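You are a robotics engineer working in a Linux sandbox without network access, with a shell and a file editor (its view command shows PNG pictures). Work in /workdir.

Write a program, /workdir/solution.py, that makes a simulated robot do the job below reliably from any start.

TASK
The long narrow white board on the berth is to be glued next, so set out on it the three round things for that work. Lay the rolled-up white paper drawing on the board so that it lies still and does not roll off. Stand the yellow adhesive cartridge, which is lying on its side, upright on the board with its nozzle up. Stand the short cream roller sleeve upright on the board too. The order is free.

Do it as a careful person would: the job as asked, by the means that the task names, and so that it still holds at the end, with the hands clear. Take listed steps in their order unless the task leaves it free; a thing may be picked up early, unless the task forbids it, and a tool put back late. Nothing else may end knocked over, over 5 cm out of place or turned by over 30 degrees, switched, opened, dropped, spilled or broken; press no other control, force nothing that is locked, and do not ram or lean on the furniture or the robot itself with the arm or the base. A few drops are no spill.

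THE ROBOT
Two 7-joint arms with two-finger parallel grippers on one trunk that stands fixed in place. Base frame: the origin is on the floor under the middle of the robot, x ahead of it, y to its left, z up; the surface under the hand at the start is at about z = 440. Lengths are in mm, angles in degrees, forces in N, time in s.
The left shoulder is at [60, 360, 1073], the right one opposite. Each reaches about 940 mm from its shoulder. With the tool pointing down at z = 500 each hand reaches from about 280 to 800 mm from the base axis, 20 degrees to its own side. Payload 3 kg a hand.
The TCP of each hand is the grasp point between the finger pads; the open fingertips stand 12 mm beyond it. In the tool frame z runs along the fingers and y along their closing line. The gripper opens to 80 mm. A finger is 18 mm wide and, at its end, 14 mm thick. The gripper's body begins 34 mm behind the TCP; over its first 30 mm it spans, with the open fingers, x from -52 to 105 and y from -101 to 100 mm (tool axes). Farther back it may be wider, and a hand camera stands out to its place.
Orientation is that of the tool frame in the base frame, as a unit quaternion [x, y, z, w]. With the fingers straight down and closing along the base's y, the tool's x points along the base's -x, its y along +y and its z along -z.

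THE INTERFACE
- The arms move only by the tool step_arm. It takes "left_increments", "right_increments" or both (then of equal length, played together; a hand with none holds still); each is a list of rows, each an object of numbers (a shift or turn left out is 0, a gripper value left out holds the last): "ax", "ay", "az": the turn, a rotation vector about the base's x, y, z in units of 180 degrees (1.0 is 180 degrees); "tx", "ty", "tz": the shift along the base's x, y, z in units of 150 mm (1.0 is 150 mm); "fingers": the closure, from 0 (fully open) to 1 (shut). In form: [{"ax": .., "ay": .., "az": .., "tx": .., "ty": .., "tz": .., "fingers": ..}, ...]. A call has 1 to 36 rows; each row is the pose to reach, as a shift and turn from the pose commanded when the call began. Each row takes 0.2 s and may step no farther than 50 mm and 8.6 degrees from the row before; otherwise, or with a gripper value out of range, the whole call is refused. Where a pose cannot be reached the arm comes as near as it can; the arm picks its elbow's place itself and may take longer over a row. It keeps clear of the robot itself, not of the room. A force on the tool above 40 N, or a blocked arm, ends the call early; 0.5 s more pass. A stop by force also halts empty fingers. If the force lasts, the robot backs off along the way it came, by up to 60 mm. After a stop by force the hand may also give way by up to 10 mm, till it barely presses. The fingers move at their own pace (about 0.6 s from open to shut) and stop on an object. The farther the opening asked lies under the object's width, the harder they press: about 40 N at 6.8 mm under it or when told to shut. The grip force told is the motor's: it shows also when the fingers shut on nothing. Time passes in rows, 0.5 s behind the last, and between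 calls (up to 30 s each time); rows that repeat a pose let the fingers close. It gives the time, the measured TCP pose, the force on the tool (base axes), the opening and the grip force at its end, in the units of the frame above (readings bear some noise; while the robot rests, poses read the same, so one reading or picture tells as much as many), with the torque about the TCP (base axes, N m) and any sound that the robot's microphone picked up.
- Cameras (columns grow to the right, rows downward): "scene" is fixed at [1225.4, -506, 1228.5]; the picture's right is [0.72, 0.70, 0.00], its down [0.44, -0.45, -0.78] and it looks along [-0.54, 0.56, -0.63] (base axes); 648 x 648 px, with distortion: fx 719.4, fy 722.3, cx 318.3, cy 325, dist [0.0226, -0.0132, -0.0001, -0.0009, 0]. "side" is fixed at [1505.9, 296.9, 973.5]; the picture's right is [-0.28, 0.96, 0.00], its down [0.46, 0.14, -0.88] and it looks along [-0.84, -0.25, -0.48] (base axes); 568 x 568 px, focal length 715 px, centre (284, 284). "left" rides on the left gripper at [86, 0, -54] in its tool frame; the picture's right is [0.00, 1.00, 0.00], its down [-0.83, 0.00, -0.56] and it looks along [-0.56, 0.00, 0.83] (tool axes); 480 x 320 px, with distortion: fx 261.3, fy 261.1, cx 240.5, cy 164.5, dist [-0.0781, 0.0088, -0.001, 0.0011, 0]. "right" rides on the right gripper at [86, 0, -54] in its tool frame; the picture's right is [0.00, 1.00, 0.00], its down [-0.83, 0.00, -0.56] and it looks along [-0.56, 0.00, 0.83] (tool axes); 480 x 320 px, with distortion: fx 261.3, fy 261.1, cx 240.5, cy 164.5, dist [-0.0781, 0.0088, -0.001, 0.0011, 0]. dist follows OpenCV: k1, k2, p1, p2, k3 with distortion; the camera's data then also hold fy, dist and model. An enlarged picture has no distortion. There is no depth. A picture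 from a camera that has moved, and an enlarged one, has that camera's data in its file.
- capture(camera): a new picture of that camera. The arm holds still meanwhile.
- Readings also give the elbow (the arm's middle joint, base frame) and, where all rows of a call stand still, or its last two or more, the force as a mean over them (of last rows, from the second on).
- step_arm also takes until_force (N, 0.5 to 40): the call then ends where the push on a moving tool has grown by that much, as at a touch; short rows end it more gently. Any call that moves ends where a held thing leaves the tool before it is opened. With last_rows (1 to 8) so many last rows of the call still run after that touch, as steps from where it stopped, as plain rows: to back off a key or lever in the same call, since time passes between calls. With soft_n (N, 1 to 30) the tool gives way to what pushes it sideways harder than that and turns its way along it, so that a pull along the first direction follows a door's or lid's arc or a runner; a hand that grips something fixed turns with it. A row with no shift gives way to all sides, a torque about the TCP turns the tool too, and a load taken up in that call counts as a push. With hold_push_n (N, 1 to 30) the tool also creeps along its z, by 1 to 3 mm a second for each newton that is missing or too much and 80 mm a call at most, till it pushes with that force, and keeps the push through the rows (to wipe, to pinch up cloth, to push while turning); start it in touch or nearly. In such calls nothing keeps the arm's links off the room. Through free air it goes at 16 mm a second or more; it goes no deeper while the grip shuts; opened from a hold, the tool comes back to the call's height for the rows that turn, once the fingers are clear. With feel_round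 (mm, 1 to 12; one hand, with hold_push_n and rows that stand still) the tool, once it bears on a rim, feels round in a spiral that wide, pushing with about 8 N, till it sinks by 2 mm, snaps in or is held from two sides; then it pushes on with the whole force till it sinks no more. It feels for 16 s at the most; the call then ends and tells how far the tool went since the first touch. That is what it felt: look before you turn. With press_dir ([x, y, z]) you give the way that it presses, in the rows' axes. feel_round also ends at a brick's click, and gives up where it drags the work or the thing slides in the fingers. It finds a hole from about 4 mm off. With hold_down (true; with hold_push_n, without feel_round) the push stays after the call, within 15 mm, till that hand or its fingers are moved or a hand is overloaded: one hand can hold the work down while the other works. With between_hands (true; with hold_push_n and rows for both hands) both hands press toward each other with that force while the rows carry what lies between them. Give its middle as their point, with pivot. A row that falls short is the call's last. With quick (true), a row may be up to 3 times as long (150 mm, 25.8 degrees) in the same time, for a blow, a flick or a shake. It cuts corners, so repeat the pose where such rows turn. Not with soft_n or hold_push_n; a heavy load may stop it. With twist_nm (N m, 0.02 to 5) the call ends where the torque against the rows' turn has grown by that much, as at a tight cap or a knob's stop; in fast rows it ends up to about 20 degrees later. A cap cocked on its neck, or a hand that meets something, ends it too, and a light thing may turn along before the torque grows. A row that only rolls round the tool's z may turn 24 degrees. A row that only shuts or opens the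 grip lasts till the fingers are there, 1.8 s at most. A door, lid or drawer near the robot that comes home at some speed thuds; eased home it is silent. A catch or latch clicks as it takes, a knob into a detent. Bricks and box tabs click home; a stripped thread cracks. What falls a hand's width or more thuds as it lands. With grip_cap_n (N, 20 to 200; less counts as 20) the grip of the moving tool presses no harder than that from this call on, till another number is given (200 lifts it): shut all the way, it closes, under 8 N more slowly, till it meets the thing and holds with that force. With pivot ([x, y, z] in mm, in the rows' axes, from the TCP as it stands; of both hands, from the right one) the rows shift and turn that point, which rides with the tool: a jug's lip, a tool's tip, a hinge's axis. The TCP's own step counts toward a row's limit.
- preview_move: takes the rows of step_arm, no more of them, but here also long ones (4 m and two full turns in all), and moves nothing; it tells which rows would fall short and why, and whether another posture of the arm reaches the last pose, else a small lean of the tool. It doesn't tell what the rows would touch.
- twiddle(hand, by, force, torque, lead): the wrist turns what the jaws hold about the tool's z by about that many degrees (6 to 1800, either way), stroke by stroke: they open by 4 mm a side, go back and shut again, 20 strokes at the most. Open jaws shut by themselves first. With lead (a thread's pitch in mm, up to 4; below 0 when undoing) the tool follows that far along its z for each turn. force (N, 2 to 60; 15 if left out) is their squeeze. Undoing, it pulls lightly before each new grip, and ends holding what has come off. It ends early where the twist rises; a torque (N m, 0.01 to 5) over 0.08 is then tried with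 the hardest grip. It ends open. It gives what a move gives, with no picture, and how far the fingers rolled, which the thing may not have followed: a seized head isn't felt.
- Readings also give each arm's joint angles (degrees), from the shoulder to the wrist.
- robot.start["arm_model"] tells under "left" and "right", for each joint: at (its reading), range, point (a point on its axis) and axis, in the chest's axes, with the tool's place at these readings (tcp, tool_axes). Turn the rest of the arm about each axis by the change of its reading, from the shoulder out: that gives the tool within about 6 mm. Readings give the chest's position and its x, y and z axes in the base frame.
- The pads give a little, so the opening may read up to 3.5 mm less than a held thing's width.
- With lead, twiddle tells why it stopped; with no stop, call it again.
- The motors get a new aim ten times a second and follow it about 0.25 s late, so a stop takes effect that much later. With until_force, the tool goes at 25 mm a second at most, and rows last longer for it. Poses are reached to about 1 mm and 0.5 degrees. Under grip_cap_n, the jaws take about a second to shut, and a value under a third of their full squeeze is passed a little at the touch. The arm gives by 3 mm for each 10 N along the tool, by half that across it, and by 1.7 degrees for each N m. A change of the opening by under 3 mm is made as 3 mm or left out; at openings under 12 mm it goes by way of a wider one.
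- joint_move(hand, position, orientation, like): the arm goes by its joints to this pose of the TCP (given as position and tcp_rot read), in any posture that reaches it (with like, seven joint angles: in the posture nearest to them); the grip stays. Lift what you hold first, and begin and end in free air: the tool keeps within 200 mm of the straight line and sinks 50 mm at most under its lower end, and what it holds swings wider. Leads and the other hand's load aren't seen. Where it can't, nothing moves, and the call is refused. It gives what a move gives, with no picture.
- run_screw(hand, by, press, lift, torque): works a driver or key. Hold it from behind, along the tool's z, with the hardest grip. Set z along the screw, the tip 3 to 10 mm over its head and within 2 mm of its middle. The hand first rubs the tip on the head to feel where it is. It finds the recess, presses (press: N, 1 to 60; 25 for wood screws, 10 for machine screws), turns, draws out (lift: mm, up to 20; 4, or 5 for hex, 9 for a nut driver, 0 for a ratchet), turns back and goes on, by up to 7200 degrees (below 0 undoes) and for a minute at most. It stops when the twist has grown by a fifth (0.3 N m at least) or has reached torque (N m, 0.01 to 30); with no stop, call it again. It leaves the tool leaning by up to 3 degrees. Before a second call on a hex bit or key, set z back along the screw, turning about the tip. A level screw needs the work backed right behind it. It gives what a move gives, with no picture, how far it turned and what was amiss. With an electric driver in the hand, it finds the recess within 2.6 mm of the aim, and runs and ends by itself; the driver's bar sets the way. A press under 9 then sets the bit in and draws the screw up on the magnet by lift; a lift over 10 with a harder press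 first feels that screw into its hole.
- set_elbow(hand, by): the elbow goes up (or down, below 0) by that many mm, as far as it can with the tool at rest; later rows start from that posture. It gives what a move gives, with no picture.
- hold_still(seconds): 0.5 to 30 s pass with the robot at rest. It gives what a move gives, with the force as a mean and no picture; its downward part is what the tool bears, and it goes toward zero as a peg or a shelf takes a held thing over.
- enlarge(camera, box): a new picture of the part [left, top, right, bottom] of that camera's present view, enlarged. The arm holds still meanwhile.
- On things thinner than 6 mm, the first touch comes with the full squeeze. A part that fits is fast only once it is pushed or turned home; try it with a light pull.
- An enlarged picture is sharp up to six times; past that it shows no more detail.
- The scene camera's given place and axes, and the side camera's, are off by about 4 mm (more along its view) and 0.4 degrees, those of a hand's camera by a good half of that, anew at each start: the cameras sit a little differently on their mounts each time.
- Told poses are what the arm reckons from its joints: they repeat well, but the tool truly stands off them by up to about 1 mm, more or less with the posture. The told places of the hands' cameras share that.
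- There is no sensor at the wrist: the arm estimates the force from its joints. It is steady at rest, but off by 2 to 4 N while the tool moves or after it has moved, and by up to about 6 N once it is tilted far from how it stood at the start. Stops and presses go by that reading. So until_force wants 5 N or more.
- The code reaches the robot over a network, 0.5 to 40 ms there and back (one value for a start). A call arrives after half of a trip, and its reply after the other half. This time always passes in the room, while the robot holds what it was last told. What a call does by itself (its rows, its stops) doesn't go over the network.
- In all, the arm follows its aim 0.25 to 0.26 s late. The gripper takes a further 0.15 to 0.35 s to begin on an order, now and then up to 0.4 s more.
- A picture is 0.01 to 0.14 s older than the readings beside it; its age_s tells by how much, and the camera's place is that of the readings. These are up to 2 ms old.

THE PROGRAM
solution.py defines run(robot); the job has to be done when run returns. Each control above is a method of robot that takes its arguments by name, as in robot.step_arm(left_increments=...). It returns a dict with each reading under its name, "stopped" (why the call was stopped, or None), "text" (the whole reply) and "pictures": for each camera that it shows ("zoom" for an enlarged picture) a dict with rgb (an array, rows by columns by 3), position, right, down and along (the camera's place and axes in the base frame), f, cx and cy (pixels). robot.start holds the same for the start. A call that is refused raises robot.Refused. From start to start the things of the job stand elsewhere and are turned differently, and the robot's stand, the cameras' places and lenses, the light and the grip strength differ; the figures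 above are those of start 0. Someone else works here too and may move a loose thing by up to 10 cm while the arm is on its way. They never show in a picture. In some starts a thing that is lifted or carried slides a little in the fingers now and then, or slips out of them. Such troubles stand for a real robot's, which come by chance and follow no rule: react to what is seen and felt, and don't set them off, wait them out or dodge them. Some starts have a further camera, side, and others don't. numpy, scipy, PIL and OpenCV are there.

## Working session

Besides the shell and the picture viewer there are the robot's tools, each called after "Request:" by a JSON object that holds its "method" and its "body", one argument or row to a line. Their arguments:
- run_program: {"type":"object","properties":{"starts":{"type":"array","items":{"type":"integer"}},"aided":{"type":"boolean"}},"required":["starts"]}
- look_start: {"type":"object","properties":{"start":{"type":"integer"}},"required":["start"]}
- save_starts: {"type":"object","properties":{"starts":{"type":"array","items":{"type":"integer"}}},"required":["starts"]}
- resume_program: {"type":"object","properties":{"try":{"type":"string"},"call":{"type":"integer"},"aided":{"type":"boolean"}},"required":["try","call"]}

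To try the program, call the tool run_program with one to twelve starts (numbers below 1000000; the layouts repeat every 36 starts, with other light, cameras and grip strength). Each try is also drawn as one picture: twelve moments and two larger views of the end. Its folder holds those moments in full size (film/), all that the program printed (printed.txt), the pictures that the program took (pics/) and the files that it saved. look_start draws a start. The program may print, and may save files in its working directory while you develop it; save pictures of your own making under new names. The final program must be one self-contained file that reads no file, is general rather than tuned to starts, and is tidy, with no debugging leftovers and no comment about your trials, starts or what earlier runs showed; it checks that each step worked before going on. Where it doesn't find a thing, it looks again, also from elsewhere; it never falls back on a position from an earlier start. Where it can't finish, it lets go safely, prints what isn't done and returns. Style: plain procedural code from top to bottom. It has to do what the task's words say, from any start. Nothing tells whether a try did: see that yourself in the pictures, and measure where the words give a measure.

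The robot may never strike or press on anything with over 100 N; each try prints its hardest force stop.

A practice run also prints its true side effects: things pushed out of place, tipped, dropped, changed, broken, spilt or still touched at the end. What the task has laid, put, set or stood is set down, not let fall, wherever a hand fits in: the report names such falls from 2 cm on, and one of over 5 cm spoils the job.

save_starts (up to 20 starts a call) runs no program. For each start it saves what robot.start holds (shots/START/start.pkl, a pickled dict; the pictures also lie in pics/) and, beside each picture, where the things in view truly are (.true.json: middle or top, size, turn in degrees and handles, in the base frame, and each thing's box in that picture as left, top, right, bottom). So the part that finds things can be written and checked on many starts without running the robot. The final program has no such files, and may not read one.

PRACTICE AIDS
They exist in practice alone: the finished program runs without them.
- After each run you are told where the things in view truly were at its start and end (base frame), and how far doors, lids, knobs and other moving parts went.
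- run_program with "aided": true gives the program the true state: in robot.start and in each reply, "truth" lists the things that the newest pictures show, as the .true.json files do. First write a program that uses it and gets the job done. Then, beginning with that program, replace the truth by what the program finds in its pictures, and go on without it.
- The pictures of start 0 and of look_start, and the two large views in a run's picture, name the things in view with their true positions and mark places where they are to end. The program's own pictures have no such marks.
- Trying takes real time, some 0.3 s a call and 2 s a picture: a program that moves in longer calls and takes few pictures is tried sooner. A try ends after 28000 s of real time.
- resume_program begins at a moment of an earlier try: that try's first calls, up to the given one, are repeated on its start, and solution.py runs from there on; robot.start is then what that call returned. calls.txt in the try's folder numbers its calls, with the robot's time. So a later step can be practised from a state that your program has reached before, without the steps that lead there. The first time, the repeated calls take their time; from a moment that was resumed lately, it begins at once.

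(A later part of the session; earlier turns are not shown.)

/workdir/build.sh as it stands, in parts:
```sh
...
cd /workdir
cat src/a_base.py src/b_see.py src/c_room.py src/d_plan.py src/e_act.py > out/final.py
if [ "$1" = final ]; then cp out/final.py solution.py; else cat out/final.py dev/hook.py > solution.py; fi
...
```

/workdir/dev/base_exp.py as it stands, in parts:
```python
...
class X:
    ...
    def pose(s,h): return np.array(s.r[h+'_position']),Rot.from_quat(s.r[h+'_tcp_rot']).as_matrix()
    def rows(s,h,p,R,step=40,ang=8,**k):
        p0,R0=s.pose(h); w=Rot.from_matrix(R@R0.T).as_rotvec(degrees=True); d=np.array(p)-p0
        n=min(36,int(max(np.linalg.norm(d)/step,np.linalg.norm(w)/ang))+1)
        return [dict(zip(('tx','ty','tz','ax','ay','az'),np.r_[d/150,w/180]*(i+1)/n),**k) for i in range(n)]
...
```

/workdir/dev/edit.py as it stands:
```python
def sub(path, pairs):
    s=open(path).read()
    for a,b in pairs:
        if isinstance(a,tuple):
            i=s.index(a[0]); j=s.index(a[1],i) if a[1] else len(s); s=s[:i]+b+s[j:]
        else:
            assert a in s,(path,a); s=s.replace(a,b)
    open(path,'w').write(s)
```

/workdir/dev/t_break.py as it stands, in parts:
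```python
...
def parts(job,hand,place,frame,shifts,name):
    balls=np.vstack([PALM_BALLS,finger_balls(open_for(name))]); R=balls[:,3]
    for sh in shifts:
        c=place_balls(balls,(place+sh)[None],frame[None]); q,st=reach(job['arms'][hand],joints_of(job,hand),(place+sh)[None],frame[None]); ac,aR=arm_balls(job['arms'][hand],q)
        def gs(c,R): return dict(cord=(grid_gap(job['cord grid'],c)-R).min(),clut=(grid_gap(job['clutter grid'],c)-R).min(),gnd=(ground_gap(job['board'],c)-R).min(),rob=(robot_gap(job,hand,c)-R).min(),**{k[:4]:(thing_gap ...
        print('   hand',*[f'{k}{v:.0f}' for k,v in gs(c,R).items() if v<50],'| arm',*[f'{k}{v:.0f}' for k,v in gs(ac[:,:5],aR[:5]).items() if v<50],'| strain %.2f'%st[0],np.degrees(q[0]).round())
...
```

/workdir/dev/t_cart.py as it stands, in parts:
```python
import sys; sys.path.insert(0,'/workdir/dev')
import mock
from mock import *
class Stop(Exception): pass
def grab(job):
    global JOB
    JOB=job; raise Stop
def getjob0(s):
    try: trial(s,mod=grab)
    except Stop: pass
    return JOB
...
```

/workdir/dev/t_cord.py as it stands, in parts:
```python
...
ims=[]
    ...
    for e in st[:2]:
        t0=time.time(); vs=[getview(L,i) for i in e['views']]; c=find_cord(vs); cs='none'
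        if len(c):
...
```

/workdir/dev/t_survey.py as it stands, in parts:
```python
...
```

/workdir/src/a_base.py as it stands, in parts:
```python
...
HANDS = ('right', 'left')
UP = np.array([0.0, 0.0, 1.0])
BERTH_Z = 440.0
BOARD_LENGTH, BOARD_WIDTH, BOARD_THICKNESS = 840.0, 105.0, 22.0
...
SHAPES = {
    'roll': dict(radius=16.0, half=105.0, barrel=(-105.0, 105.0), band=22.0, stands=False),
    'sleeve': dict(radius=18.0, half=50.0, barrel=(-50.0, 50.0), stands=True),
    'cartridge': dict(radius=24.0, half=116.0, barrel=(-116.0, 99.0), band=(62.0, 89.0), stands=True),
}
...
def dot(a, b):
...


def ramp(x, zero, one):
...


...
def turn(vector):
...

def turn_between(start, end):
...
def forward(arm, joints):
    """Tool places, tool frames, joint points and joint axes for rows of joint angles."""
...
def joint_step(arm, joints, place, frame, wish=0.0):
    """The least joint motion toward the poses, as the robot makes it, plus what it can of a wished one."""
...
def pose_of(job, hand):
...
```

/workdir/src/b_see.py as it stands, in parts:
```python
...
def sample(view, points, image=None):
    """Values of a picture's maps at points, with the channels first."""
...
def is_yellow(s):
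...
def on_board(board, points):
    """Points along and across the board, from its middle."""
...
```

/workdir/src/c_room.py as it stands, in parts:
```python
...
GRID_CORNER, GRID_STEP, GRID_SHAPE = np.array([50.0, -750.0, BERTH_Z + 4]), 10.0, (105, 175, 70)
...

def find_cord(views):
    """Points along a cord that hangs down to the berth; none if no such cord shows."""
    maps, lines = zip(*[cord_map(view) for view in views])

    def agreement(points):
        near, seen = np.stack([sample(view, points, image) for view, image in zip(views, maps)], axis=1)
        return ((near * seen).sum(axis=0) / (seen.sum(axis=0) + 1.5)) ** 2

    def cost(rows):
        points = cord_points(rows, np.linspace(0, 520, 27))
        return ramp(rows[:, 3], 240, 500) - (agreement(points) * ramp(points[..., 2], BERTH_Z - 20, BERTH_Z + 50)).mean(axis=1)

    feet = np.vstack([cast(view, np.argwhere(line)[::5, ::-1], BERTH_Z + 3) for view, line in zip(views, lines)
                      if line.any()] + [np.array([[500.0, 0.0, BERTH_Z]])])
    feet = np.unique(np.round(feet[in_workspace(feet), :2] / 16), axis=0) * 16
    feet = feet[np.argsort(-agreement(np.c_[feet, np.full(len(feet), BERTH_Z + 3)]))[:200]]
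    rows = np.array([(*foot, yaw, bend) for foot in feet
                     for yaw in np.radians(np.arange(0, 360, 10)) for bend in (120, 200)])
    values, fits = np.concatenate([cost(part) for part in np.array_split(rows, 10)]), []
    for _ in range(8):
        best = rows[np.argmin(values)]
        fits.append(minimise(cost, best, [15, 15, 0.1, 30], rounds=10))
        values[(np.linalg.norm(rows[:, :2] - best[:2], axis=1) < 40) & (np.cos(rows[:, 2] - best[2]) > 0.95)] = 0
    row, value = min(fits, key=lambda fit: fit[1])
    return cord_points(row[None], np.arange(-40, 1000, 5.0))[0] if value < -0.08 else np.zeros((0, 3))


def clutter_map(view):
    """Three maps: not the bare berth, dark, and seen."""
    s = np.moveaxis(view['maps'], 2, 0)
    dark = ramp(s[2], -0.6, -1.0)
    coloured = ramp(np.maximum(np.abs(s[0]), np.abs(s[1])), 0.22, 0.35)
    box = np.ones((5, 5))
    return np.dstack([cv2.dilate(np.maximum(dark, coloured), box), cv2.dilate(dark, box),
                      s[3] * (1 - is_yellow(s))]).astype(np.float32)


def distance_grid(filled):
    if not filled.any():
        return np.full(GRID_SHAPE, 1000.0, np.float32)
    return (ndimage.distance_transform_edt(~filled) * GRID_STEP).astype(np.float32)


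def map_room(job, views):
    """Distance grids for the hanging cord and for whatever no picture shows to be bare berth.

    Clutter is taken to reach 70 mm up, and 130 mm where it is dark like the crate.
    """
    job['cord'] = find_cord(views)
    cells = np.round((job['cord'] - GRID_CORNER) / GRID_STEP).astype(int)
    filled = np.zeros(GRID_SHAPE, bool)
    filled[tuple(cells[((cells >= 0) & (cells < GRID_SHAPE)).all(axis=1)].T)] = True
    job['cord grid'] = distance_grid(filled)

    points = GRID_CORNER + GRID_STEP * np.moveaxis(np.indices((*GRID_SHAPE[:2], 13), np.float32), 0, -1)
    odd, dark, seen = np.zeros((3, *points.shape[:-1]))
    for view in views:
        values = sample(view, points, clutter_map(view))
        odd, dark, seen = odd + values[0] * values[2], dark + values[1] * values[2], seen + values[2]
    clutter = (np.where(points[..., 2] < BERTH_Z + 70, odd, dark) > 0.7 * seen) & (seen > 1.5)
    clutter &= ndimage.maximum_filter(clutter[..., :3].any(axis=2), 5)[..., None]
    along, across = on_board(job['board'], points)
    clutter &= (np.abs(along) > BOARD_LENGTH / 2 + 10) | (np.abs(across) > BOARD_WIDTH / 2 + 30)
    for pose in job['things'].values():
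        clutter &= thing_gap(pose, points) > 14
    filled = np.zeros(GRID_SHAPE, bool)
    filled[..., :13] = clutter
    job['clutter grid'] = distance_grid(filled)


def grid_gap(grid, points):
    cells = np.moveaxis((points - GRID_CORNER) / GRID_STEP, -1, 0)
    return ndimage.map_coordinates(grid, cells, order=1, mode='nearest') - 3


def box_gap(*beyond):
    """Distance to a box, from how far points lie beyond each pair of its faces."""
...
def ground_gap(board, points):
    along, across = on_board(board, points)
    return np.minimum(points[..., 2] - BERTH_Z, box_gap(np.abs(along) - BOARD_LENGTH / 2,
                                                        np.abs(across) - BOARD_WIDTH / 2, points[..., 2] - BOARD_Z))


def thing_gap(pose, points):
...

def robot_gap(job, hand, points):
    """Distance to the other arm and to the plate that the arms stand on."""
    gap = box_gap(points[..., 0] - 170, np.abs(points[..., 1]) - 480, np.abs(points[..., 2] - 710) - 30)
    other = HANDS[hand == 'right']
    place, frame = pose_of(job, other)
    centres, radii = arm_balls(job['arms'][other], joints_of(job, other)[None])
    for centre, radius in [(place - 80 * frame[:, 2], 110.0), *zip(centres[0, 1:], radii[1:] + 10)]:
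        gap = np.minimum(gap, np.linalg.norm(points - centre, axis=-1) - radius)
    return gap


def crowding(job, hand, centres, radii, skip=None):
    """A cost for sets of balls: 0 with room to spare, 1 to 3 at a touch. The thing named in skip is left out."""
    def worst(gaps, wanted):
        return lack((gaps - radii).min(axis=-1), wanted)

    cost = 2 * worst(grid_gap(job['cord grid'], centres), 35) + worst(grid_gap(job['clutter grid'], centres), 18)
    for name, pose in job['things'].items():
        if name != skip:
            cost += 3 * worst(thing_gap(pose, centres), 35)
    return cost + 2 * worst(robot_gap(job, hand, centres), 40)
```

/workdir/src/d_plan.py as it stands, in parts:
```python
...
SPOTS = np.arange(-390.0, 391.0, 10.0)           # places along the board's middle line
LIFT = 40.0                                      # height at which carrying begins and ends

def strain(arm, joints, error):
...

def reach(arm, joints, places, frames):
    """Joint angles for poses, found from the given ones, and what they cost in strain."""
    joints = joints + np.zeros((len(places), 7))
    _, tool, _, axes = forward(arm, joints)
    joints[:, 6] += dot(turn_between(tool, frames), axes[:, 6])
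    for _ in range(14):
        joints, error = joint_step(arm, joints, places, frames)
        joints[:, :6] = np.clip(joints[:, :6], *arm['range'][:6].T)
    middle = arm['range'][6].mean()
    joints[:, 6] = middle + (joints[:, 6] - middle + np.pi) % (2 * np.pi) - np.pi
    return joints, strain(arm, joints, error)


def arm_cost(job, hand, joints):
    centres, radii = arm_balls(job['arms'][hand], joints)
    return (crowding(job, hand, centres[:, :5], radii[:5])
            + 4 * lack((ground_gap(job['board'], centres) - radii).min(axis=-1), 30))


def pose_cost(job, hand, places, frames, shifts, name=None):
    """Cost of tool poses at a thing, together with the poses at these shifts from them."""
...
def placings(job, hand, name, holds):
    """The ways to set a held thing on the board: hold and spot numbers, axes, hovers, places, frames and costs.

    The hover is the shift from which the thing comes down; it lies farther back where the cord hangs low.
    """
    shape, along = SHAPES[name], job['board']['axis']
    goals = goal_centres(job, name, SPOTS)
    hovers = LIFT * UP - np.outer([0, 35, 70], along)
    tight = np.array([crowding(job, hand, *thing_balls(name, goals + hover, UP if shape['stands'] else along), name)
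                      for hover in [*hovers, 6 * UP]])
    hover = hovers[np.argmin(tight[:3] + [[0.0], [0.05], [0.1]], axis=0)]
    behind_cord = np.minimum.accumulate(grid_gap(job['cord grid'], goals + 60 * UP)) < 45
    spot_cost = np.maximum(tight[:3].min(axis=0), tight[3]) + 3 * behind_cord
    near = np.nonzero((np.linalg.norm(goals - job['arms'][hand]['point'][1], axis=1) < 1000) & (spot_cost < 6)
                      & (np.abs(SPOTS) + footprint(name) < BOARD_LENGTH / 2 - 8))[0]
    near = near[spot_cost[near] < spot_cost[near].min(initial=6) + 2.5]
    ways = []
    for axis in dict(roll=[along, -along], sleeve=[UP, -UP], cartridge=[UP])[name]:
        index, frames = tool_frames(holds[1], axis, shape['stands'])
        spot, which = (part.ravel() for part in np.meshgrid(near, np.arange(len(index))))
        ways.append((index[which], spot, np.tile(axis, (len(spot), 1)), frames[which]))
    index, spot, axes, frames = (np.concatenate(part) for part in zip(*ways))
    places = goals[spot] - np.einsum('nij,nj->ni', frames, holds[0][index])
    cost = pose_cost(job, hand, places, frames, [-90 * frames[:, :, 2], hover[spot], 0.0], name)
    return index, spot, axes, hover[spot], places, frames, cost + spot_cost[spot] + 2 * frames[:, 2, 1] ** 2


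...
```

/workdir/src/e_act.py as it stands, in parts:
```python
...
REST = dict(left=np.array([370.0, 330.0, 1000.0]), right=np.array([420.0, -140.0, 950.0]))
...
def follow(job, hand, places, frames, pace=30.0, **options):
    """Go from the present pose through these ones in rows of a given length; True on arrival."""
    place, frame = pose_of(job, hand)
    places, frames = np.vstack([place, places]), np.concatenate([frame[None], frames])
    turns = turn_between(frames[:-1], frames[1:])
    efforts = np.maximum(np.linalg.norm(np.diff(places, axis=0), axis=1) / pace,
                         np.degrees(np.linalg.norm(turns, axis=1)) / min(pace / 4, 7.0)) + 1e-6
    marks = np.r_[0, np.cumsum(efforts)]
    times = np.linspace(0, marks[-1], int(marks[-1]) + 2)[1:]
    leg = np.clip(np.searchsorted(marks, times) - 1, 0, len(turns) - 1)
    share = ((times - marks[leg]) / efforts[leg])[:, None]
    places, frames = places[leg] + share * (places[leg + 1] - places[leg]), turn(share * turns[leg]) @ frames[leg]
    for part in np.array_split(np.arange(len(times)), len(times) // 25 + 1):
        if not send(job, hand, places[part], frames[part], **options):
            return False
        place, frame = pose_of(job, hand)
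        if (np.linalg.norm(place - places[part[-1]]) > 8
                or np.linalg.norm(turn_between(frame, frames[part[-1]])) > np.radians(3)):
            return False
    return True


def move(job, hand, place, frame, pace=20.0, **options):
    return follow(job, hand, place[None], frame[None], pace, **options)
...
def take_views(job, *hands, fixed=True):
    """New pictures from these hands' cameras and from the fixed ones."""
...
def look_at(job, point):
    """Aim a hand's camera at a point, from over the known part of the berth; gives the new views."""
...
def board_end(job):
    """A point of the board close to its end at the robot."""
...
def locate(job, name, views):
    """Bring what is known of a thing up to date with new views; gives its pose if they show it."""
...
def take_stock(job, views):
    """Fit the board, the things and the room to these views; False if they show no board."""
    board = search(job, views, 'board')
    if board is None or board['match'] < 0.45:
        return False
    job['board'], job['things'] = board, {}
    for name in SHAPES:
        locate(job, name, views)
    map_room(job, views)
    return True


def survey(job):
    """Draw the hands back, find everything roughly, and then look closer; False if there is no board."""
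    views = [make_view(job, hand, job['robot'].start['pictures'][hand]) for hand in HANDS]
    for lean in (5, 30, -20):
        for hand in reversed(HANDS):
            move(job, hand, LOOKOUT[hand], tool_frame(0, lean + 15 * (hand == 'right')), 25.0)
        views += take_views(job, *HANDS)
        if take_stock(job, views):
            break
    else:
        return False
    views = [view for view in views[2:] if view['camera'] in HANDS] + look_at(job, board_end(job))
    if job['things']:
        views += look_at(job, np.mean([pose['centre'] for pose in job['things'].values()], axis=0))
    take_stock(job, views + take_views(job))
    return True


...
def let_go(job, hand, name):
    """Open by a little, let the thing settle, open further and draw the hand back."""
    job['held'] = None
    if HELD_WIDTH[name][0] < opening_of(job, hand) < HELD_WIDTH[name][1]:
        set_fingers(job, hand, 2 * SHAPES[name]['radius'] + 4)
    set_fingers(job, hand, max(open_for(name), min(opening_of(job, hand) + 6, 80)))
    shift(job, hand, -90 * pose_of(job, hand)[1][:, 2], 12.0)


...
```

View /workdir/out/a.png

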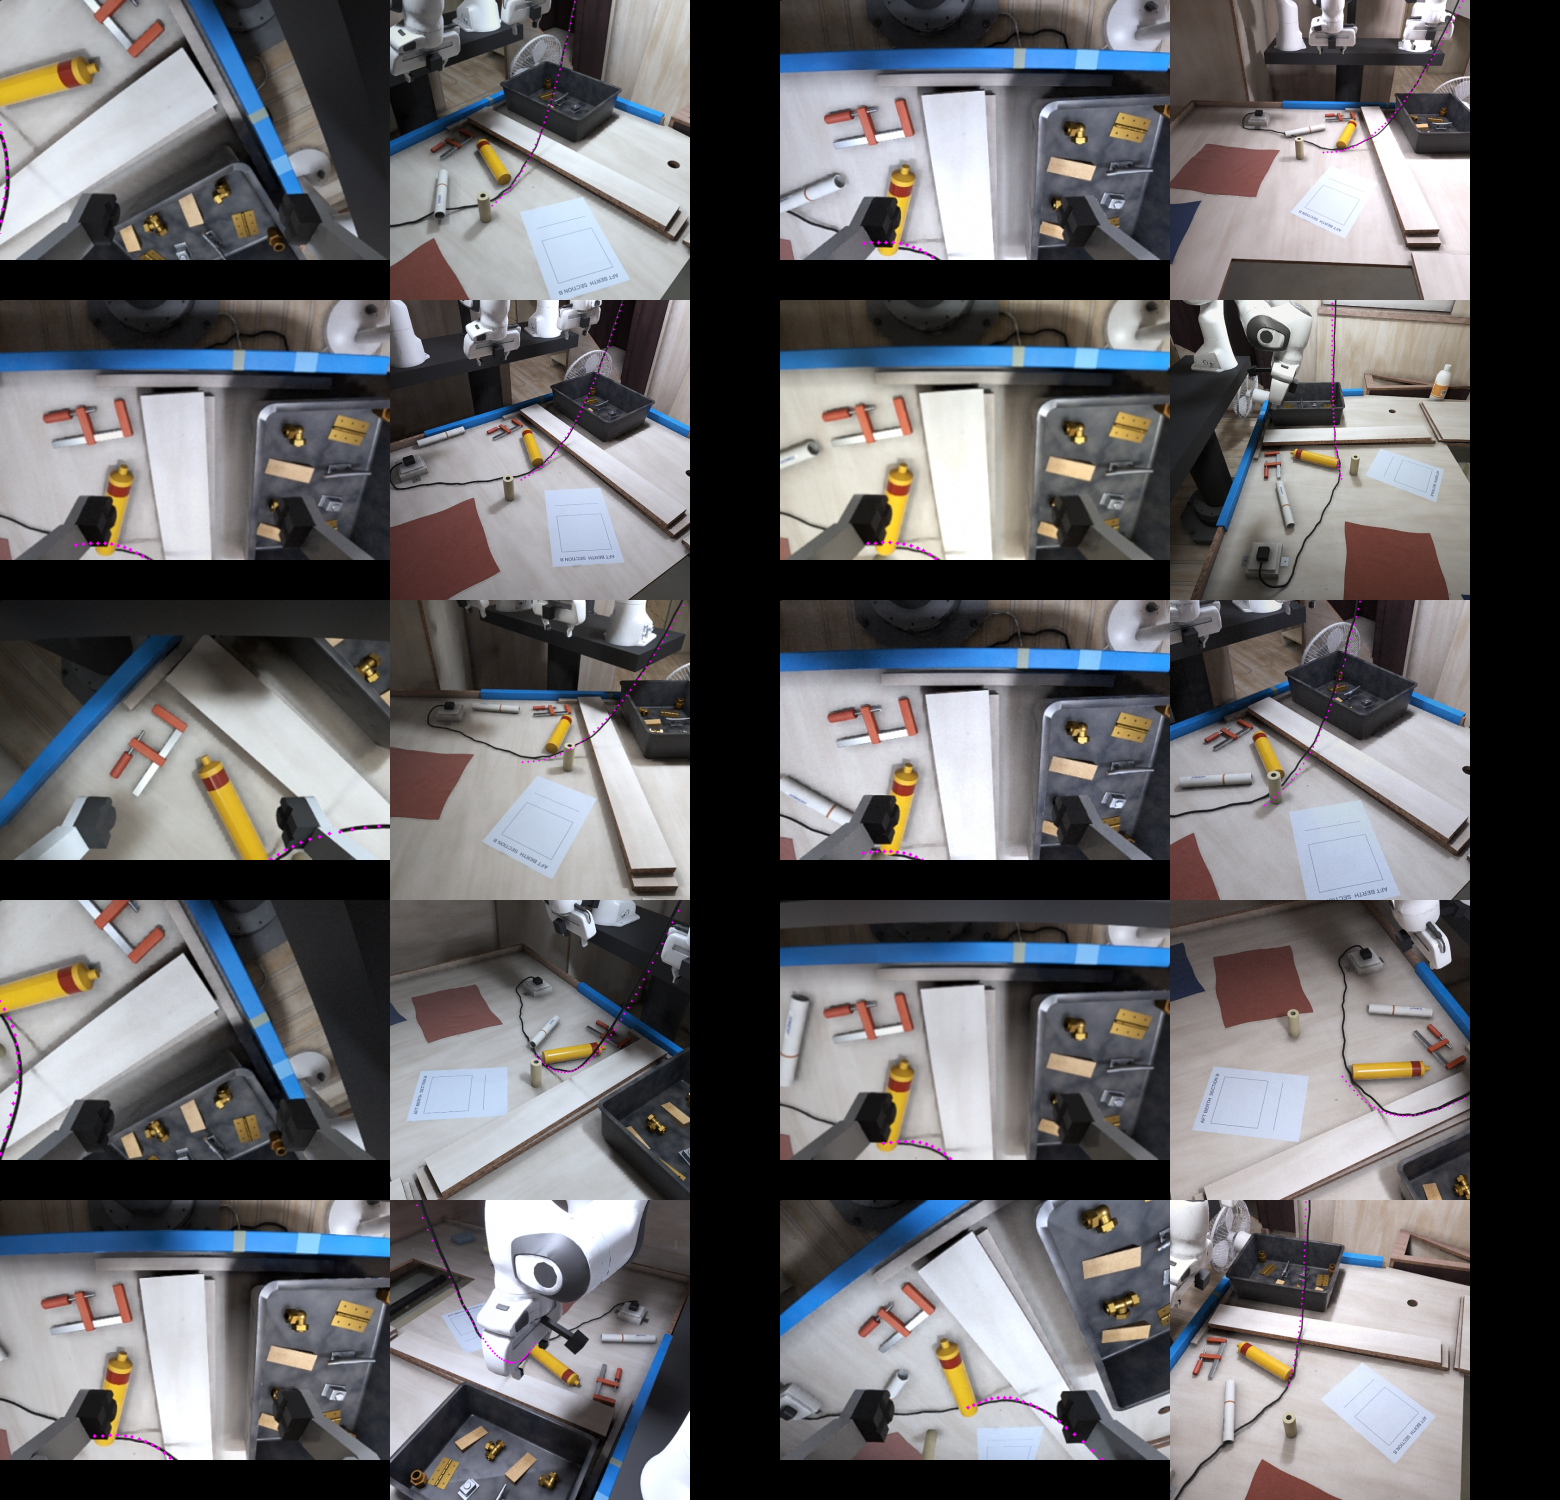

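```bash
cd /workdir && python3 - <<'EOF'
import sys; sys.path.insert(0,'dev')
from edit import sub
sub('src/c_room.py',[
("    clutter &= ndimage.maximum_filter(clutter[..., :3].any(axis=2), 5)[..., None]\n",""),
("    filled = np.zeros(GRID_SHAPE, bool)\n    filled[..., :13] = clutter\n",
'''    bulky = ndimage.binary_opening(clutter & ndimage.maximum_filter(clutter[..., :3].any(axis=2), 5)[..., None],
                                   np.ones((2, 2, 3)))
    filled = np.zeros(GRID_SHAPE, bool)
    filled[..., :13] = ndimage.binary_closing(bulky, np.ones((7, 7, 1)))
    filled[..., :2] |= clutter[..., :2]
'''),
(("    \"\"\"Distance to the other arm and","    return gap"),
'''    """Distance to the other arm, which waits at its rest, and to the plate that the arms stand on."""
    gap = box_gap(points[..., 0] - 170, np.abs(points[..., 1]) - 480, np.abs(points[..., 2] - 710) - 30)
    for height, radius in ((80, 110), (230, 80), (340, 80)):
        gap = np.minimum(gap, np.linalg.norm(points - REST[HANDS[hand == 'right']] - height * UP, axis=-1) - radius)
'''),
("def robot_gap(job, hand, points)","def robot_gap(hand, points)"),("robot_gap(job, hand, centres)","robot_gap(hand, centres)"),
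])
sub('src/e_act.py',[
("    for name in SHAPES:\n        locate(job, name, views)\n    map_room(job, views)\n    return True","    for name in SHAPES:\n        locate(job, name, views)\n    return True"),
(("    views = [view for view in views[2:] if","    return True\n\n\ndef look_for"),
'''    map_room(job, views[2:])
    views = [view for view in views[2:] if view['camera'] in HANDS] + look_at(job, board_end(job))
    if job['things']:
        views += look_at(job, np.mean([pose['centre'] for pose in job['things'].values()], axis=0))
    views += take_views(job)
    take_stock(job, views)
    map_room(job, views)
'''),
])
sub('dev/t_break.py',[("robot_gap(job,hand,c)","robot_gap(hand,c)")])
sub('dev/t_cord.py',[("for i in e['views']]; c","for i in e['views'] if i>1]; c")])
EOF
python3 dev/t_cord.py 009; python3 dev/t_survey.py 009 >/dev/null
```

```text
  0 |  -47/465  -57/607  -64/807 0.7s |  -46/465  -57/607  -64/807 1.0s
  7 |  -64/459  -69/584  -72/764 0.7s |  -61/459  -69/584  -74/764 1.0s
  9 |  -66/465  -79/600  -88/788 0.7s |  -66/466  -79/599  -87/779 0.9s
 11 |   56/1227   56/1227   56/1227 0.7s |  -60/455  -69/579  -75/767 0.9s
 13 |  -44/471  -55/614  -63/804 0.7s |  -39/471  -55/613  -66/802 0.9s
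 14 |  -39/468  -56/611  -68/808 0.8s |  -38/467  -57/610  -69/808 1.0s
 17 |  -65/451  -54/603  -46/877 1.0s |  -66/457  -61/602  -58/837 1.4s
 32 |  -65/449  -76/563  -83/754 1.1s |  -54/445  -73/556  -85/764 1.4s
 34 |  -57/445  -63/550  -67/756 1.1s |  -57/449  -65/560  -71/747 1.4s
 43 |  -56/444  -59/555  -62/788 1.1s |  -56/445  -61/556  -64/775 1.4s
```

View /workdir/out/a.png

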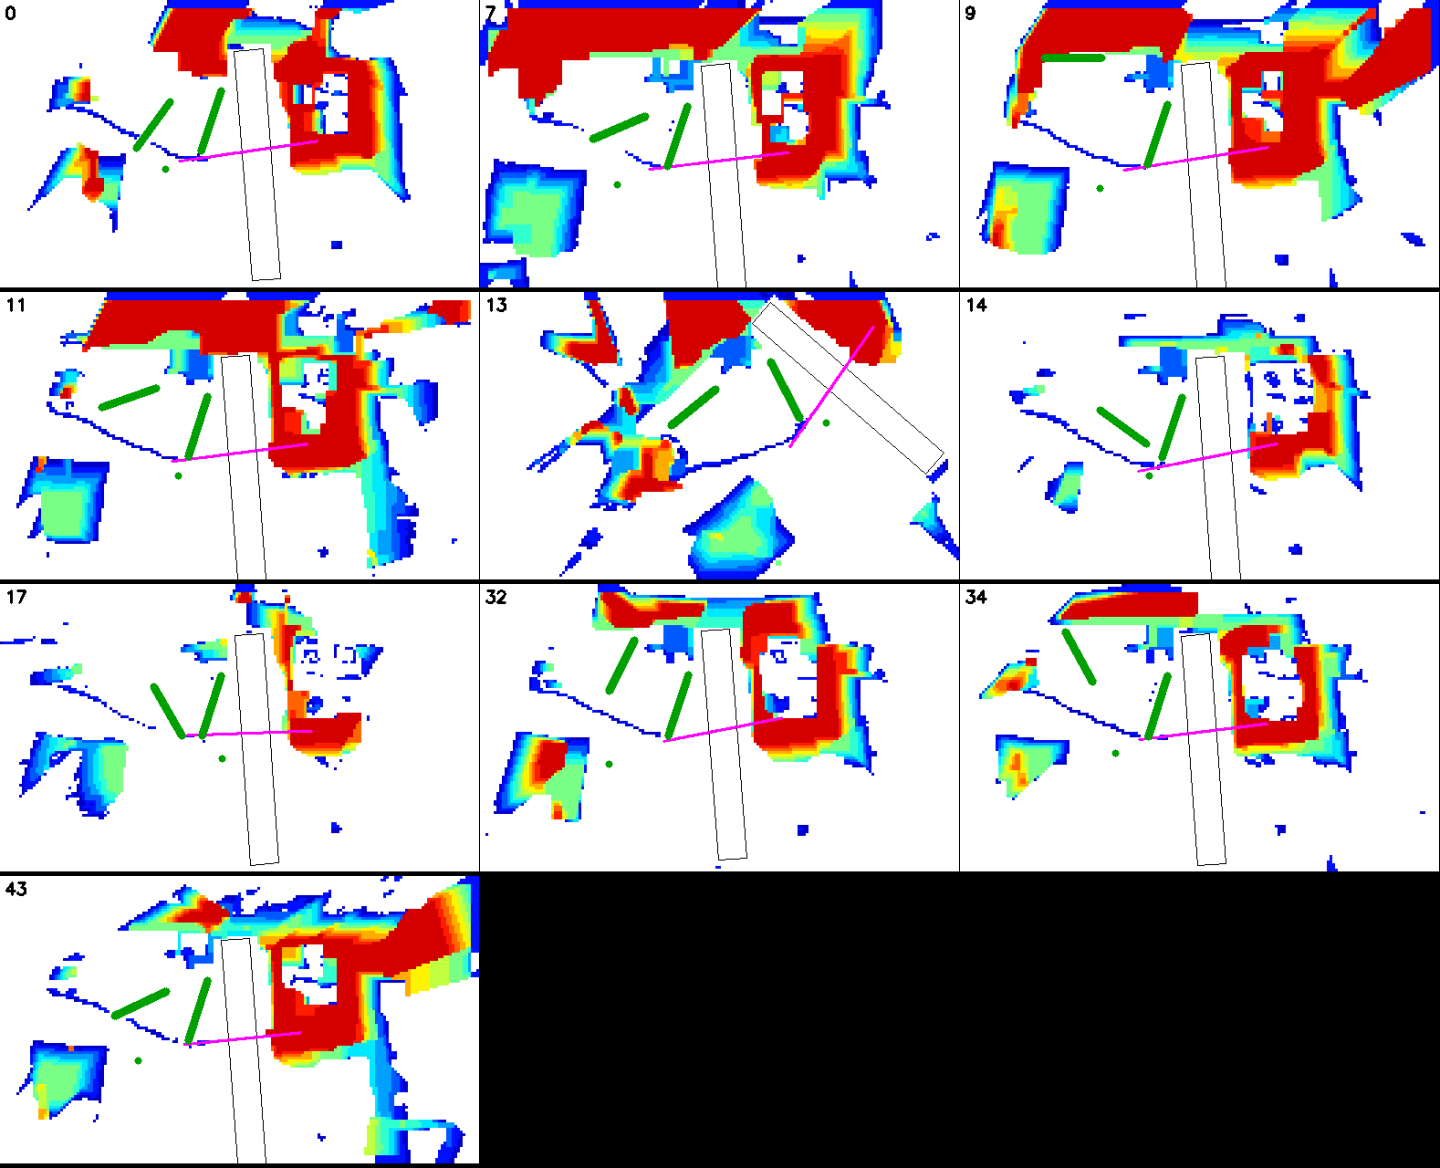

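```bash
cd /workdir && python3 - <<'EOF'
import sys; sys.path.insert(0,'dev')
from edit import sub
sub('src/c_room.py',[
("def find_cord(views):\n    \"\"\"Points along a cord that hangs down to the berth; none if no such cord shows.\"\"\"",
 "def find_cord(board, views):\n    \"\"\"Points along a cord that hangs down across the board; none if no such cord shows.\"\"\""),
(("        return ramp(rows[:, 3], 240, 500) - (agreement","\n    feet = np.vstack"),
'''        along, across = on_board(board, points)
        crosses = (across[:, 0] * across[:, -1] < 0) & (np.abs(along).max(axis=1) < BOARD_LENGTH / 2)
        hanging = ramp(points[..., 2], BERTH_Z - 20, BERTH_Z + 50)
        return ramp(rows[:, 3], 240, 500) - crosses * (hanging * agreement(points)).mean(axis=1)
'''),
("job['cord'] = find_cord(views)","job['cord'] = find_cord(job['board'], views)"),
("    Clutter is taken to reach 70 mm up, and 130 mm where it is dark like the crate.\n",
 "    Clutter is taken to reach 70 mm up, and 130 mm where it is dark like the crate. The side of\n    the board from which nothing is fetched gets no close look, so it all counts as clutter.\n"),
("    filled[..., :13] = ndimage.binary_closing(bulky, np.ones((7, 7, 1)))\n",
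 "    side = np.sign(sum(on_board(job['board'], pose['centre'])[1] for pose in job['things'].values()))\n    filled[..., :13] = bulky | (-side * across > BOARD_WIDTH / 2 + 68)\n"),
])
sub('dev/t_cord.py',[("find_cord(vs)","find_cord(e['board'],vs)")])
EOF
python3 dev/t_cord.py 009; (python3 dev/mock.py v 0 1 43 > out/m1.txt & python3 dev/mock.py v 13 17 14 > out/m2.txt; wait); cat out/m1.txt out/m2.txt
```

```text
  0 |  -47/465  -57/607  -64/807 1.1s |  -46/465  -57/607  -64/807 1.4s
  7 |  -64/459  -69/584  -72/764 1.1s |  -61/459  -69/584  -74/764 1.4s
  9 |  -66/465  -79/600  -88/788 1.1s |  -66/466  -79/599  -87/779 1.4s
 11 |  -56/451  -65/575  -70/777 1.1s |  -60/455  -69/579  -75/767 1.3s
 13 |  -43/471  -56/613  -65/803 1.0s |  -39/471  -55/613  -66/802 1.3s
 14 |  -39/468  -56/611  -68/808 1.0s |  -38/467  -57/610  -69/808 1.3s
 17 |  -65/451  -54/603  -46/877 1.0s |  -62/454  -63/599  -63/841 1.3s
 32 |  -65/449  -76/563  -83/754 1.0s |  -54/445  -73/556  -85/764 1.3s
 34 |  -57/445  -63/550  -67/756 0.9s |  -57/449  -65/560  -71/747 1.0s
 43 |  -56/444  -59/555  -62/788 0.7s |  -56/445  -61/556  -64/775 1.0s
 0 YYY | R r0.6 h[-39.4, 0.0, 8.9] z[0.1, -0.1, -1.0] x[-0.8, 0.6, -0.2] r0.1 @-110 0.4 z[0.2, 0.0, -1.0] x[-1.0, -0.1, -0.2] r0.5 | S r0.3 h[-0.0, 0.0, 32.0] z[-0.0, 0.0, -1.0] x[-1.0, 0.0, 0.0] r0.3 @-280 0.2 z[-0.0, 0.0, -1.0] x[-1.0, 0.0, 0.0] r0.4 | C l4.1 h[-10.0, 0.0, 2.0] z[-0.0, 0.0, -1.0] x[-1.0, 0.3, 0.0] r0.3 r0.3 @-380 3.9 z[-0.2, 1.0, 0.0] x[0.0, -0.0, 1.0] r1.6 r2.7 || thin12c- crat21r+ mg8 sh0 rows291 24s
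 1 YYY | R r1.4 h[0.0, 0.0, 2.0] z[-0.2, 0.1, -1.0] x[-0.9, 0.4, 0.2] r0.2 @-200 1.3 z[-0.2, -0.0, -1.0] x[-1.0, -0.1, 0.2] r0.4 | S r1.1 h[10.3, 0.0, 30.2] z[0.3, -0.0, -0.9] x[-0.9, 0.0, -0.3] r0.2 @-370 1.1 z[-0.2, -0.3, -0.9] x[0.6, 0.7, -0.3] r0.5 | C l1.6 h[-10.0, 0.0, 2.0] z[-0.0, 0.0, -1.0] x[-1.0, 0.3, 0.0] r0.3 r0.4 @-20 5.0 z[0.6, 0.8, 0.0] x[-0.0, -0.0, 1.0] r1.1 r0.4 || cord-1c- crat21r- mg9 sh0 rows337 27s
43 YYY | R r2.0 h[-39.4, 0.0, 8.9] z[0.1, -0.2, -1.0] x[-0.4, 0.9, -0.2] r0.1 @-110 1.7 z[0.2, 0.0, -1.0] x[-1.0, -0.1, -0.2] r1.5 | S r0.2 h[5.2, 0.0, 31.5] z[0.2, -0.0, -1.0] x[-1.0, 0.0, -0.2] r0.3 @-380 0.3 z[-0.0, -0.2, -1.0] x[0.2, 1.0, -0.2] r0.5 | C l2.8 h[-10.0, 0.0, 2.0] z[-0.0, 0.0, -1.0] x[-1.0, 0.3, 0.0] r0.3 r0.4 @-290 2.8 z[-0.6, -0.8, 0.0] x[0.0, 0.0, 1.0] r0.4 r2.7 || cord-4r+ crat-7c- clam21r+ mg9 sh0 rows341 24s
13 YYY | R l7.8 h[-20.0, 0.0, 2.0] z[0.0, 0.0, -1.0] x[-0.6, 0.8, 0.0] r0.2 @-100 6.1 z[-0.1, 0.1, -1.0] x[-0.7, -0.8, 0.0] r5.0 r4.8 | S l3.6 h[23.0, 0.0, 21.3] z[-0.1, -0.8, -0.6] x[0.1, 0.6, -0.8] r0.5 @-350 2.5 z[-0.8, 0.0, -0.6] x[0.6, -0.0, -0.8] r2.2 r3.3 | C l2.0 h[10.0, 0.0, 2.0] z[0.0, 0.0, -1.0] x[0.9, 0.5, 0.0] r0.1 @-260 1.4 z[-0.9, 0.3, -0.0] x[0.0, -0.0, -1.0] r0.4 r0.3 || cord-41s- thin20r+ rail5r- mg0 sh3 rows316 24s
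17 YYY | R r1.1 h[-39.4, 0.0, 8.9] z[0.1, 0.1, -1.0] x[-0.8, -0.5, -0.2] r0.2 @-120 0.8 z[0.2, 0.0, -1.0] x[-1.0, -0.1, -0.2] r0.6 | S l0.7 h[-0.0, 0.0, 32.0] z[-0.0, 0.0, -1.0] x[-1.0, 0.0, 0.0] r0.3 r0.4 @-290 0.7 z[-0.0, 0.0, -1.0] x[-1.0, 0.0, 0.0] r0.4 | C r2.1 h[0.0, 0.0, 2.0] z[-0.0, 0.0, -1.0] x[-1.0, 0.3, 0.0] r0.3 r0.3 @-360 8.1 z[-0.8, 0.6, 0.0] x[0.0, -0.0, 1.0] r0.7 r1.2 || cord18r+ thin-11c- crat21r+ mg8 sh0 rows297 26s
14 YYY | R r1.2 h[-78.8, 0.0, 15.9] z[0.1, 0.1, -1.0] x[-0.6, -0.8, -0.2] r0.2 @-110 0.6 z[0.2, 0.0, -1.0] x[-1.0, -0.1, -0.2] r0.7 | S r0.4 h[5.2, 0.0, 31.5] z[0.2, 0.0, -1.0] x[-1.0, -0.2, -0.2] r0.2 @-280 0.3 z[0.2, 0.0, -1.0] x[-1.0, -0.2, -0.2] r0.5 | C l0.8 h[-10.0, 0.0, 2.0] z[-0.0, 0.0, -1.0] x[-1.0, 0.3, 0.0] r0.3 r0.4 @-370 0.7 z[0.0, 1.0, 0.0] x[0.0, -0.0, 1.0] r0.4 r0.4 || cord19s+ crat19r- mg5 sh0 rows296 25s
```

```bash
cd /workdir && cat > dev/t_c2.py <<'EOF'
import sys; sys.path.insert(0,'/workdir/dev')
from t_break import *
np.set_printoptions(precision=2,suppress=True,linewidth=200)
for s in map(int,sys.argv[1:]):
    job=getjob0(s); b=job['board']; job['things']={}; n=np.cross(UP,b['axis'])
    for hand in ('left',):
      for al in (-290,-380):
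        for yaw in (0,25):
            z=turn(np.radians(yaw)*UP)@n; F=np.stack([UP,np.cross(z,UP),z],1); p=b['centre']+al*b['axis']+126*UP
            print(s,hand,al,yaw,'%.2f'%pose_cost(job,hand,p[None],F[None],[-90*z,40*UP,0.],'cartridge')[0],end=''); parts(job,hand,p,F,[-90*z],'cartridge'); print(' '*22,end='');parts(job,hand,p,F,[0.],'cartridge')
EOF
python3 dev/t_c2.py 0 43 17 13
```

```text
0 left -290 0 0.98   hand clut4 | arm | strain 0.51 [ 43.  95.  25.  57. -53. 126.  -5.]
                         hand clut9 | arm | strain 0.00 [ 29.  86.  26.  82. -57. 118.   5.]
0 left -290 25 18.93   hand clut31 | arm rob19 | strain 26.50 [ 44.  99.  14.  22. -33. 138. -11.]
                         hand clut17 | arm | strain 0.00 [ 24.  90.  24.  70. -39. 120.   7.]
0 left -380 0 2.42   hand clut-10 rob46 | arm rob44 | strain 0.03 [ 45.  90.  26.  70. -44. 122.   6.]
                         hand clut-9 rob44 | arm rob48 | strain 4.02 [ 33.  84.  26.  92. -48. 113.  14.]
0 left -380 25 1.19   hand clut4 | arm | strain 0.61 [ 36.  95.  26.  57. -31. 126.   9.]
                         hand clut2 | arm | strain 0.00 [ 24.  86.  26.  86. -33. 112.  17.]
43 left -290 0 18.62   hand | arm rob31 | strain 26.50 [ 61.  99.  -7.  25. -30. 130. -28.]
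                         hand | arm | strain 0.00 [ 53.  88.   1.  65. -36. 113. -15.]
43 left -290 25 25.67   hand | arm rob-50 | strain 26.50 [ 48.  99. -13.   6. -12. 163. -24.]
                         hand | arm | strain 26.50 [ 46.  99.  -2.  35. -19. 130. -14.]
43 left -380 0 7.84   hand clut27 | arm rob48 | strain 11.20 [ 63.  99.   4.  41. -30. 127. -15.]
                         hand clut23 | arm | strain 0.00 [ 55.  83.   6.  78. -32. 109.  -5.]
43 left -380 25 27.41   hand | arm rob-61 | strain 26.50 [ 54.  99.  -2.   9. -12. 148. -12.]
                         hand clut39 | arm | strain 0.00 [ 48.  87.   4.  68. -14. 116.  -2.]
17 left -290 0 0.24   hand | arm | strain 0.34 [ 44.  94.  22.  58. -51. 125.  -6.]
                         hand | arm | strain 0.00 [ 31.  85.  23.  83. -55. 116.   4.]
17 left -290 25 18.55   hand | arm rob48 | strain 26.50 [ 45.  99.   9.  28. -28. 135. -11.]
                         hand | arm | strain 0.00 [ 28.  88.  20.  71. -35. 118.   5.]
17 left -380 0 1.27   hand clut48 rob46 | arm rob42 | strain 0.01 [ 45.  90.  26.  71. -44. 121.   6.]
                         hand clut42 rob45 | arm rob48 | strain 0.00 [ 33.  84.  26.  92. -48. 113.  14.]
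17 left -380 25 0.31   hand | arm | strain 0.38 [ 38.  94.  22.  58. -29. 125.   7.]
                         hand | arm | strain 0.00 [ 27.  84.  23.  87. -31. 110.  15.]
13 left -290 0 1.32   hand clut46 | arm | strain 0.00 [ 53.  78. -19. 106.   8.  89. -19.]
                         hand clut47 rob44 | arm | strain 0.00 [ 55.  78. -19. 120.  10.  76. -21.]
13 left -290 25 0.22   hand | arm | strain 0.00 [ 26.  77. -13. 101.   7.  94. -12.]
                         hand | arm | strain 0.00 [ 28.  75. -12. 116.   8.  81. -13.]
13 left -380 0 2.81   hand clut14 rob47 | arm | strain 0.00 [ 57.  75. -13. 107.  12.  90. -13.]
                         hand clut3 rob-1 | arm rob43 | strain 0.00 [ 59.  74. -11. 122.  15.  78. -14.]
13 left -380 25 1.71   hand clut39 | arm | strain 0.00 [ 30.  74.  -7. 108.  12.  90.  -7.]
                         hand clut15 rob10 | arm | strain 0.00 [ 31.  73.  -5. 122.  14.  77.  -8.]
```

```bash
cd /workdir && python3 - <<'EOF'
import sys; sys.path.insert(0,'dev')
from edit import sub
sub('src/c_room.py',[
(("def clutter_map(view):","def distance_grid"),
'''def clutter_map(view):
    """Two maps: too dark or too coloured for the bare berth, and seen."""
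    s = np.moveaxis(view['maps'], 2, 0)
    odd = np.maximum(ramp(s[2], -0.8, -1.2), ramp(np.maximum(np.abs(s[0]), np.abs(s[1])), 0.22, 0.35))
    return np.dstack([cv2.dilate(odd, np.ones((5, 5))), s[3] * (1 - is_yellow(s))]).astype(np.float32)


'''),
(("    Clutter is taken to reach","    \"\"\"\n    job['cord']"),
'''    Such clutter is taken to reach 70 mm up. The side of the board from which nothing is fetched
    gets no close look, so the hands keep 130 mm above all of it.
'''),
(("    points = GRID_CORNER + GRID_STEP * np.moveaxis","def grid_gap"),
'''    points = GRID_CORNER + GRID_STEP * np.moveaxis(np.indices((*GRID_SHAPE[:2], 13), np.float32), 0, -1)
    odd, seen = np.stack([sample(view, points, clutter_map(view)) for view in views], axis=1)
    clutter = ((odd * seen).sum(axis=0) > 0.75 * seen.sum(axis=0)) & (seen.sum(axis=0) > 1.5)
    along, across = on_board(job['board'], points)
    clutter &= (np.abs(along) > BOARD_LENGTH / 2 + 10) | (np.abs(across) > BOARD_WIDTH / 2 + 30)
    clutter &= (points[..., 2] < BERTH_Z + 70) & ndimage.maximum_filter(clutter[..., :3].any(axis=2), 3)[..., None]
    for pose in job['things'].values():
        clutter &= thing_gap(pose, points) > 14
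    clutter[..., 2:] &= ndimage.binary_opening(clutter, np.ones((2, 2, 3)))[..., 2:]
    side = np.sign(sum(on_board(job['board'], pose['centre'])[1] for pose in job['things'].values()))
    filled = np.zeros(GRID_SHAPE, bool)
    filled[..., :13] = clutter | (-side * across > BOARD_WIDTH / 2 + 68)
    job['clutter grid'] = distance_grid(filled)


''')])
sub('src/d_plan.py',[
(("def reach(arm, joints, places, frames):","def arm_cost"),
'''def settle(arm, joints, places, frames):
    _, tool, _, axes = forward(arm, joints)
    joints[:, 6] += dot(turn_between(tool, frames), axes[:, 6])
    for _ in range(14):
        joints, error = joint_step(arm, joints, places, frames)
        joints[:, :6] = np.clip(joints[:, :6], *arm['range'][:6].T)
    middle = arm['range'][6].mean()
    joints[:, 6] = middle + (joints[:, 6] - middle + np.pi) % (2 * np.pi) - np.pi
    return joints, strain(arm, joints, error)


def reach(arm, joints, places, frames):
    """Joint angles for poses, found from the given ones or with the wrist turned over, and their strain."""
    joints, cost = settle(arm, joints + np.zeros((len(places), 7)), places, frames)
    stuck = np.nonzero((joints[:, 5] < arm['range'][5, 0] + 0.15) | (np.abs(joints[:, 4]) > arm['range'][4, 1] - 0.15))[0]
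    if len(stuck):
        over = joints[stuck] * [1, 1, 0, 1, 1, -1, 1] - np.outer(np.sign(joints[stuck, 4]), [0, 0, 0, 0, np.pi, 0, np.pi])
        over, over_cost = settle(arm, over, places[stuck], frames[stuck])
        better = over_cost + 0.2 < cost[stuck]
        joints[stuck[better]], cost[stuck[better]] = over[better], over_cost[better] + 0.2
    return joints, cost


'''),
("[-90 * frames[:, :, 2], hover[spot], 0.0]","[-RETREAT * frames[:, :, 2], hover[spot], 0.0]"),
("LIFT = 40.0  ","RETREAT = 70.0                                   # how far the open hand draws back\nLIFT = 40.0  "),
])
sub('src/e_act.py',[("-90 * pose_of(job, hand)[1][:, 2]","-RETREAT * pose_of(job, hand)[1][:, 2]")])
sub('dev/t_c2.py',[("('left',)","('right',)"),("-90*z","-70*z")])
EOF
python3 dev/t_c2.py 0 43 1; python3 dev/t_survey.py 009 >/dev/null
```

```text
0 right -290 0 18.55   hand | arm | strain 26.50 [-48.  99.  52. 120.  -2.  10.  41.]
                         hand | arm | strain 26.50 [-35.  99.  59. 115. -10.   2.  49.]
0 right -290 25 18.55   hand | arm | strain 26.50 [-13.  99.  47.  91.  31.  50.  31.]
                         hand | arm | strain 26.50 [-5. 99. 50. 88. 37. 46. 28.]
0 right -380 0 19.88   hand rob46 | arm | strain 26.50 [-59.  99.  39. 131. -22.   3.  51.]
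                         hand rob44 | arm | strain 26.50 [-40.  99.  49. 125. -32.  -8.  64.]
0 right -380 25 18.61   hand | arm | strain 26.50 [-19.  99.  47. 106.  32.  40.  23.]
                         hand | arm | strain 26.50 [-10.  99.  50. 102.  38.  35.  20.]
43 right -290 0 18.55   hand | arm | strain 26.50 [-46.  99.  52. 114.  18.  21.  28.]
                         hand | arm | strain 26.50 [-39.  99.  58. 111.  11.  13.  35.]
43 right -290 25 8.36   hand | arm | strain 11.94 [-17.  99.  46.  87.  28.  57.  34.]
                         hand | arm | strain 26.50 [-10.  99.  48.  87.  33.  52.  31.]
43 right -380 0 18.55   hand | arm | strain 26.50 [-60.  99.  42. 128.  -0.  12.  35.]
                         hand | arm | strain 26.50 [-50.  99.  49. 125.  -8.   4.  44.]
43 right -380 25 9.25   hand | arm | strain 13.21 [-24.  99.  45. 104.  27.  46.  28.]
                         hand | arm | strain 26.50 [-16.  99.  47. 102.  34.  41.  24.]
1 right -290 0 18.55   hand | arm | strain 26.50 [-30.  99.  46. 111.  61.  34.  -3.]
                         hand | arm | strain 26.50 [-20.  99.  50. 104.  69.  33.  -6.]
1 right -290 25 0.45   hand | arm | strain 0.10 [-11.  92.  38.  94.  44.  58.  22.]
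                         hand | arm | strain 0.63 [-6. 95. 43. 93. 46. 51. 21.]
1 right -380 0 19.74   hand rob46 | arm | strain 26.50 [-37.  99.  42. 121.  65.  29. -16.]
                         hand rob45 | arm | strain 26.50 [-36.  99.  51. 119.  61.  16. -14.]
1 right -380 25 0.72   hand | arm | strain 0.10 [-15.  92.  39. 109.  47.  49.  13.]
                         hand | arm | strain 1.00 [-10.  97.  44. 106.  49.  42.  12.]
```

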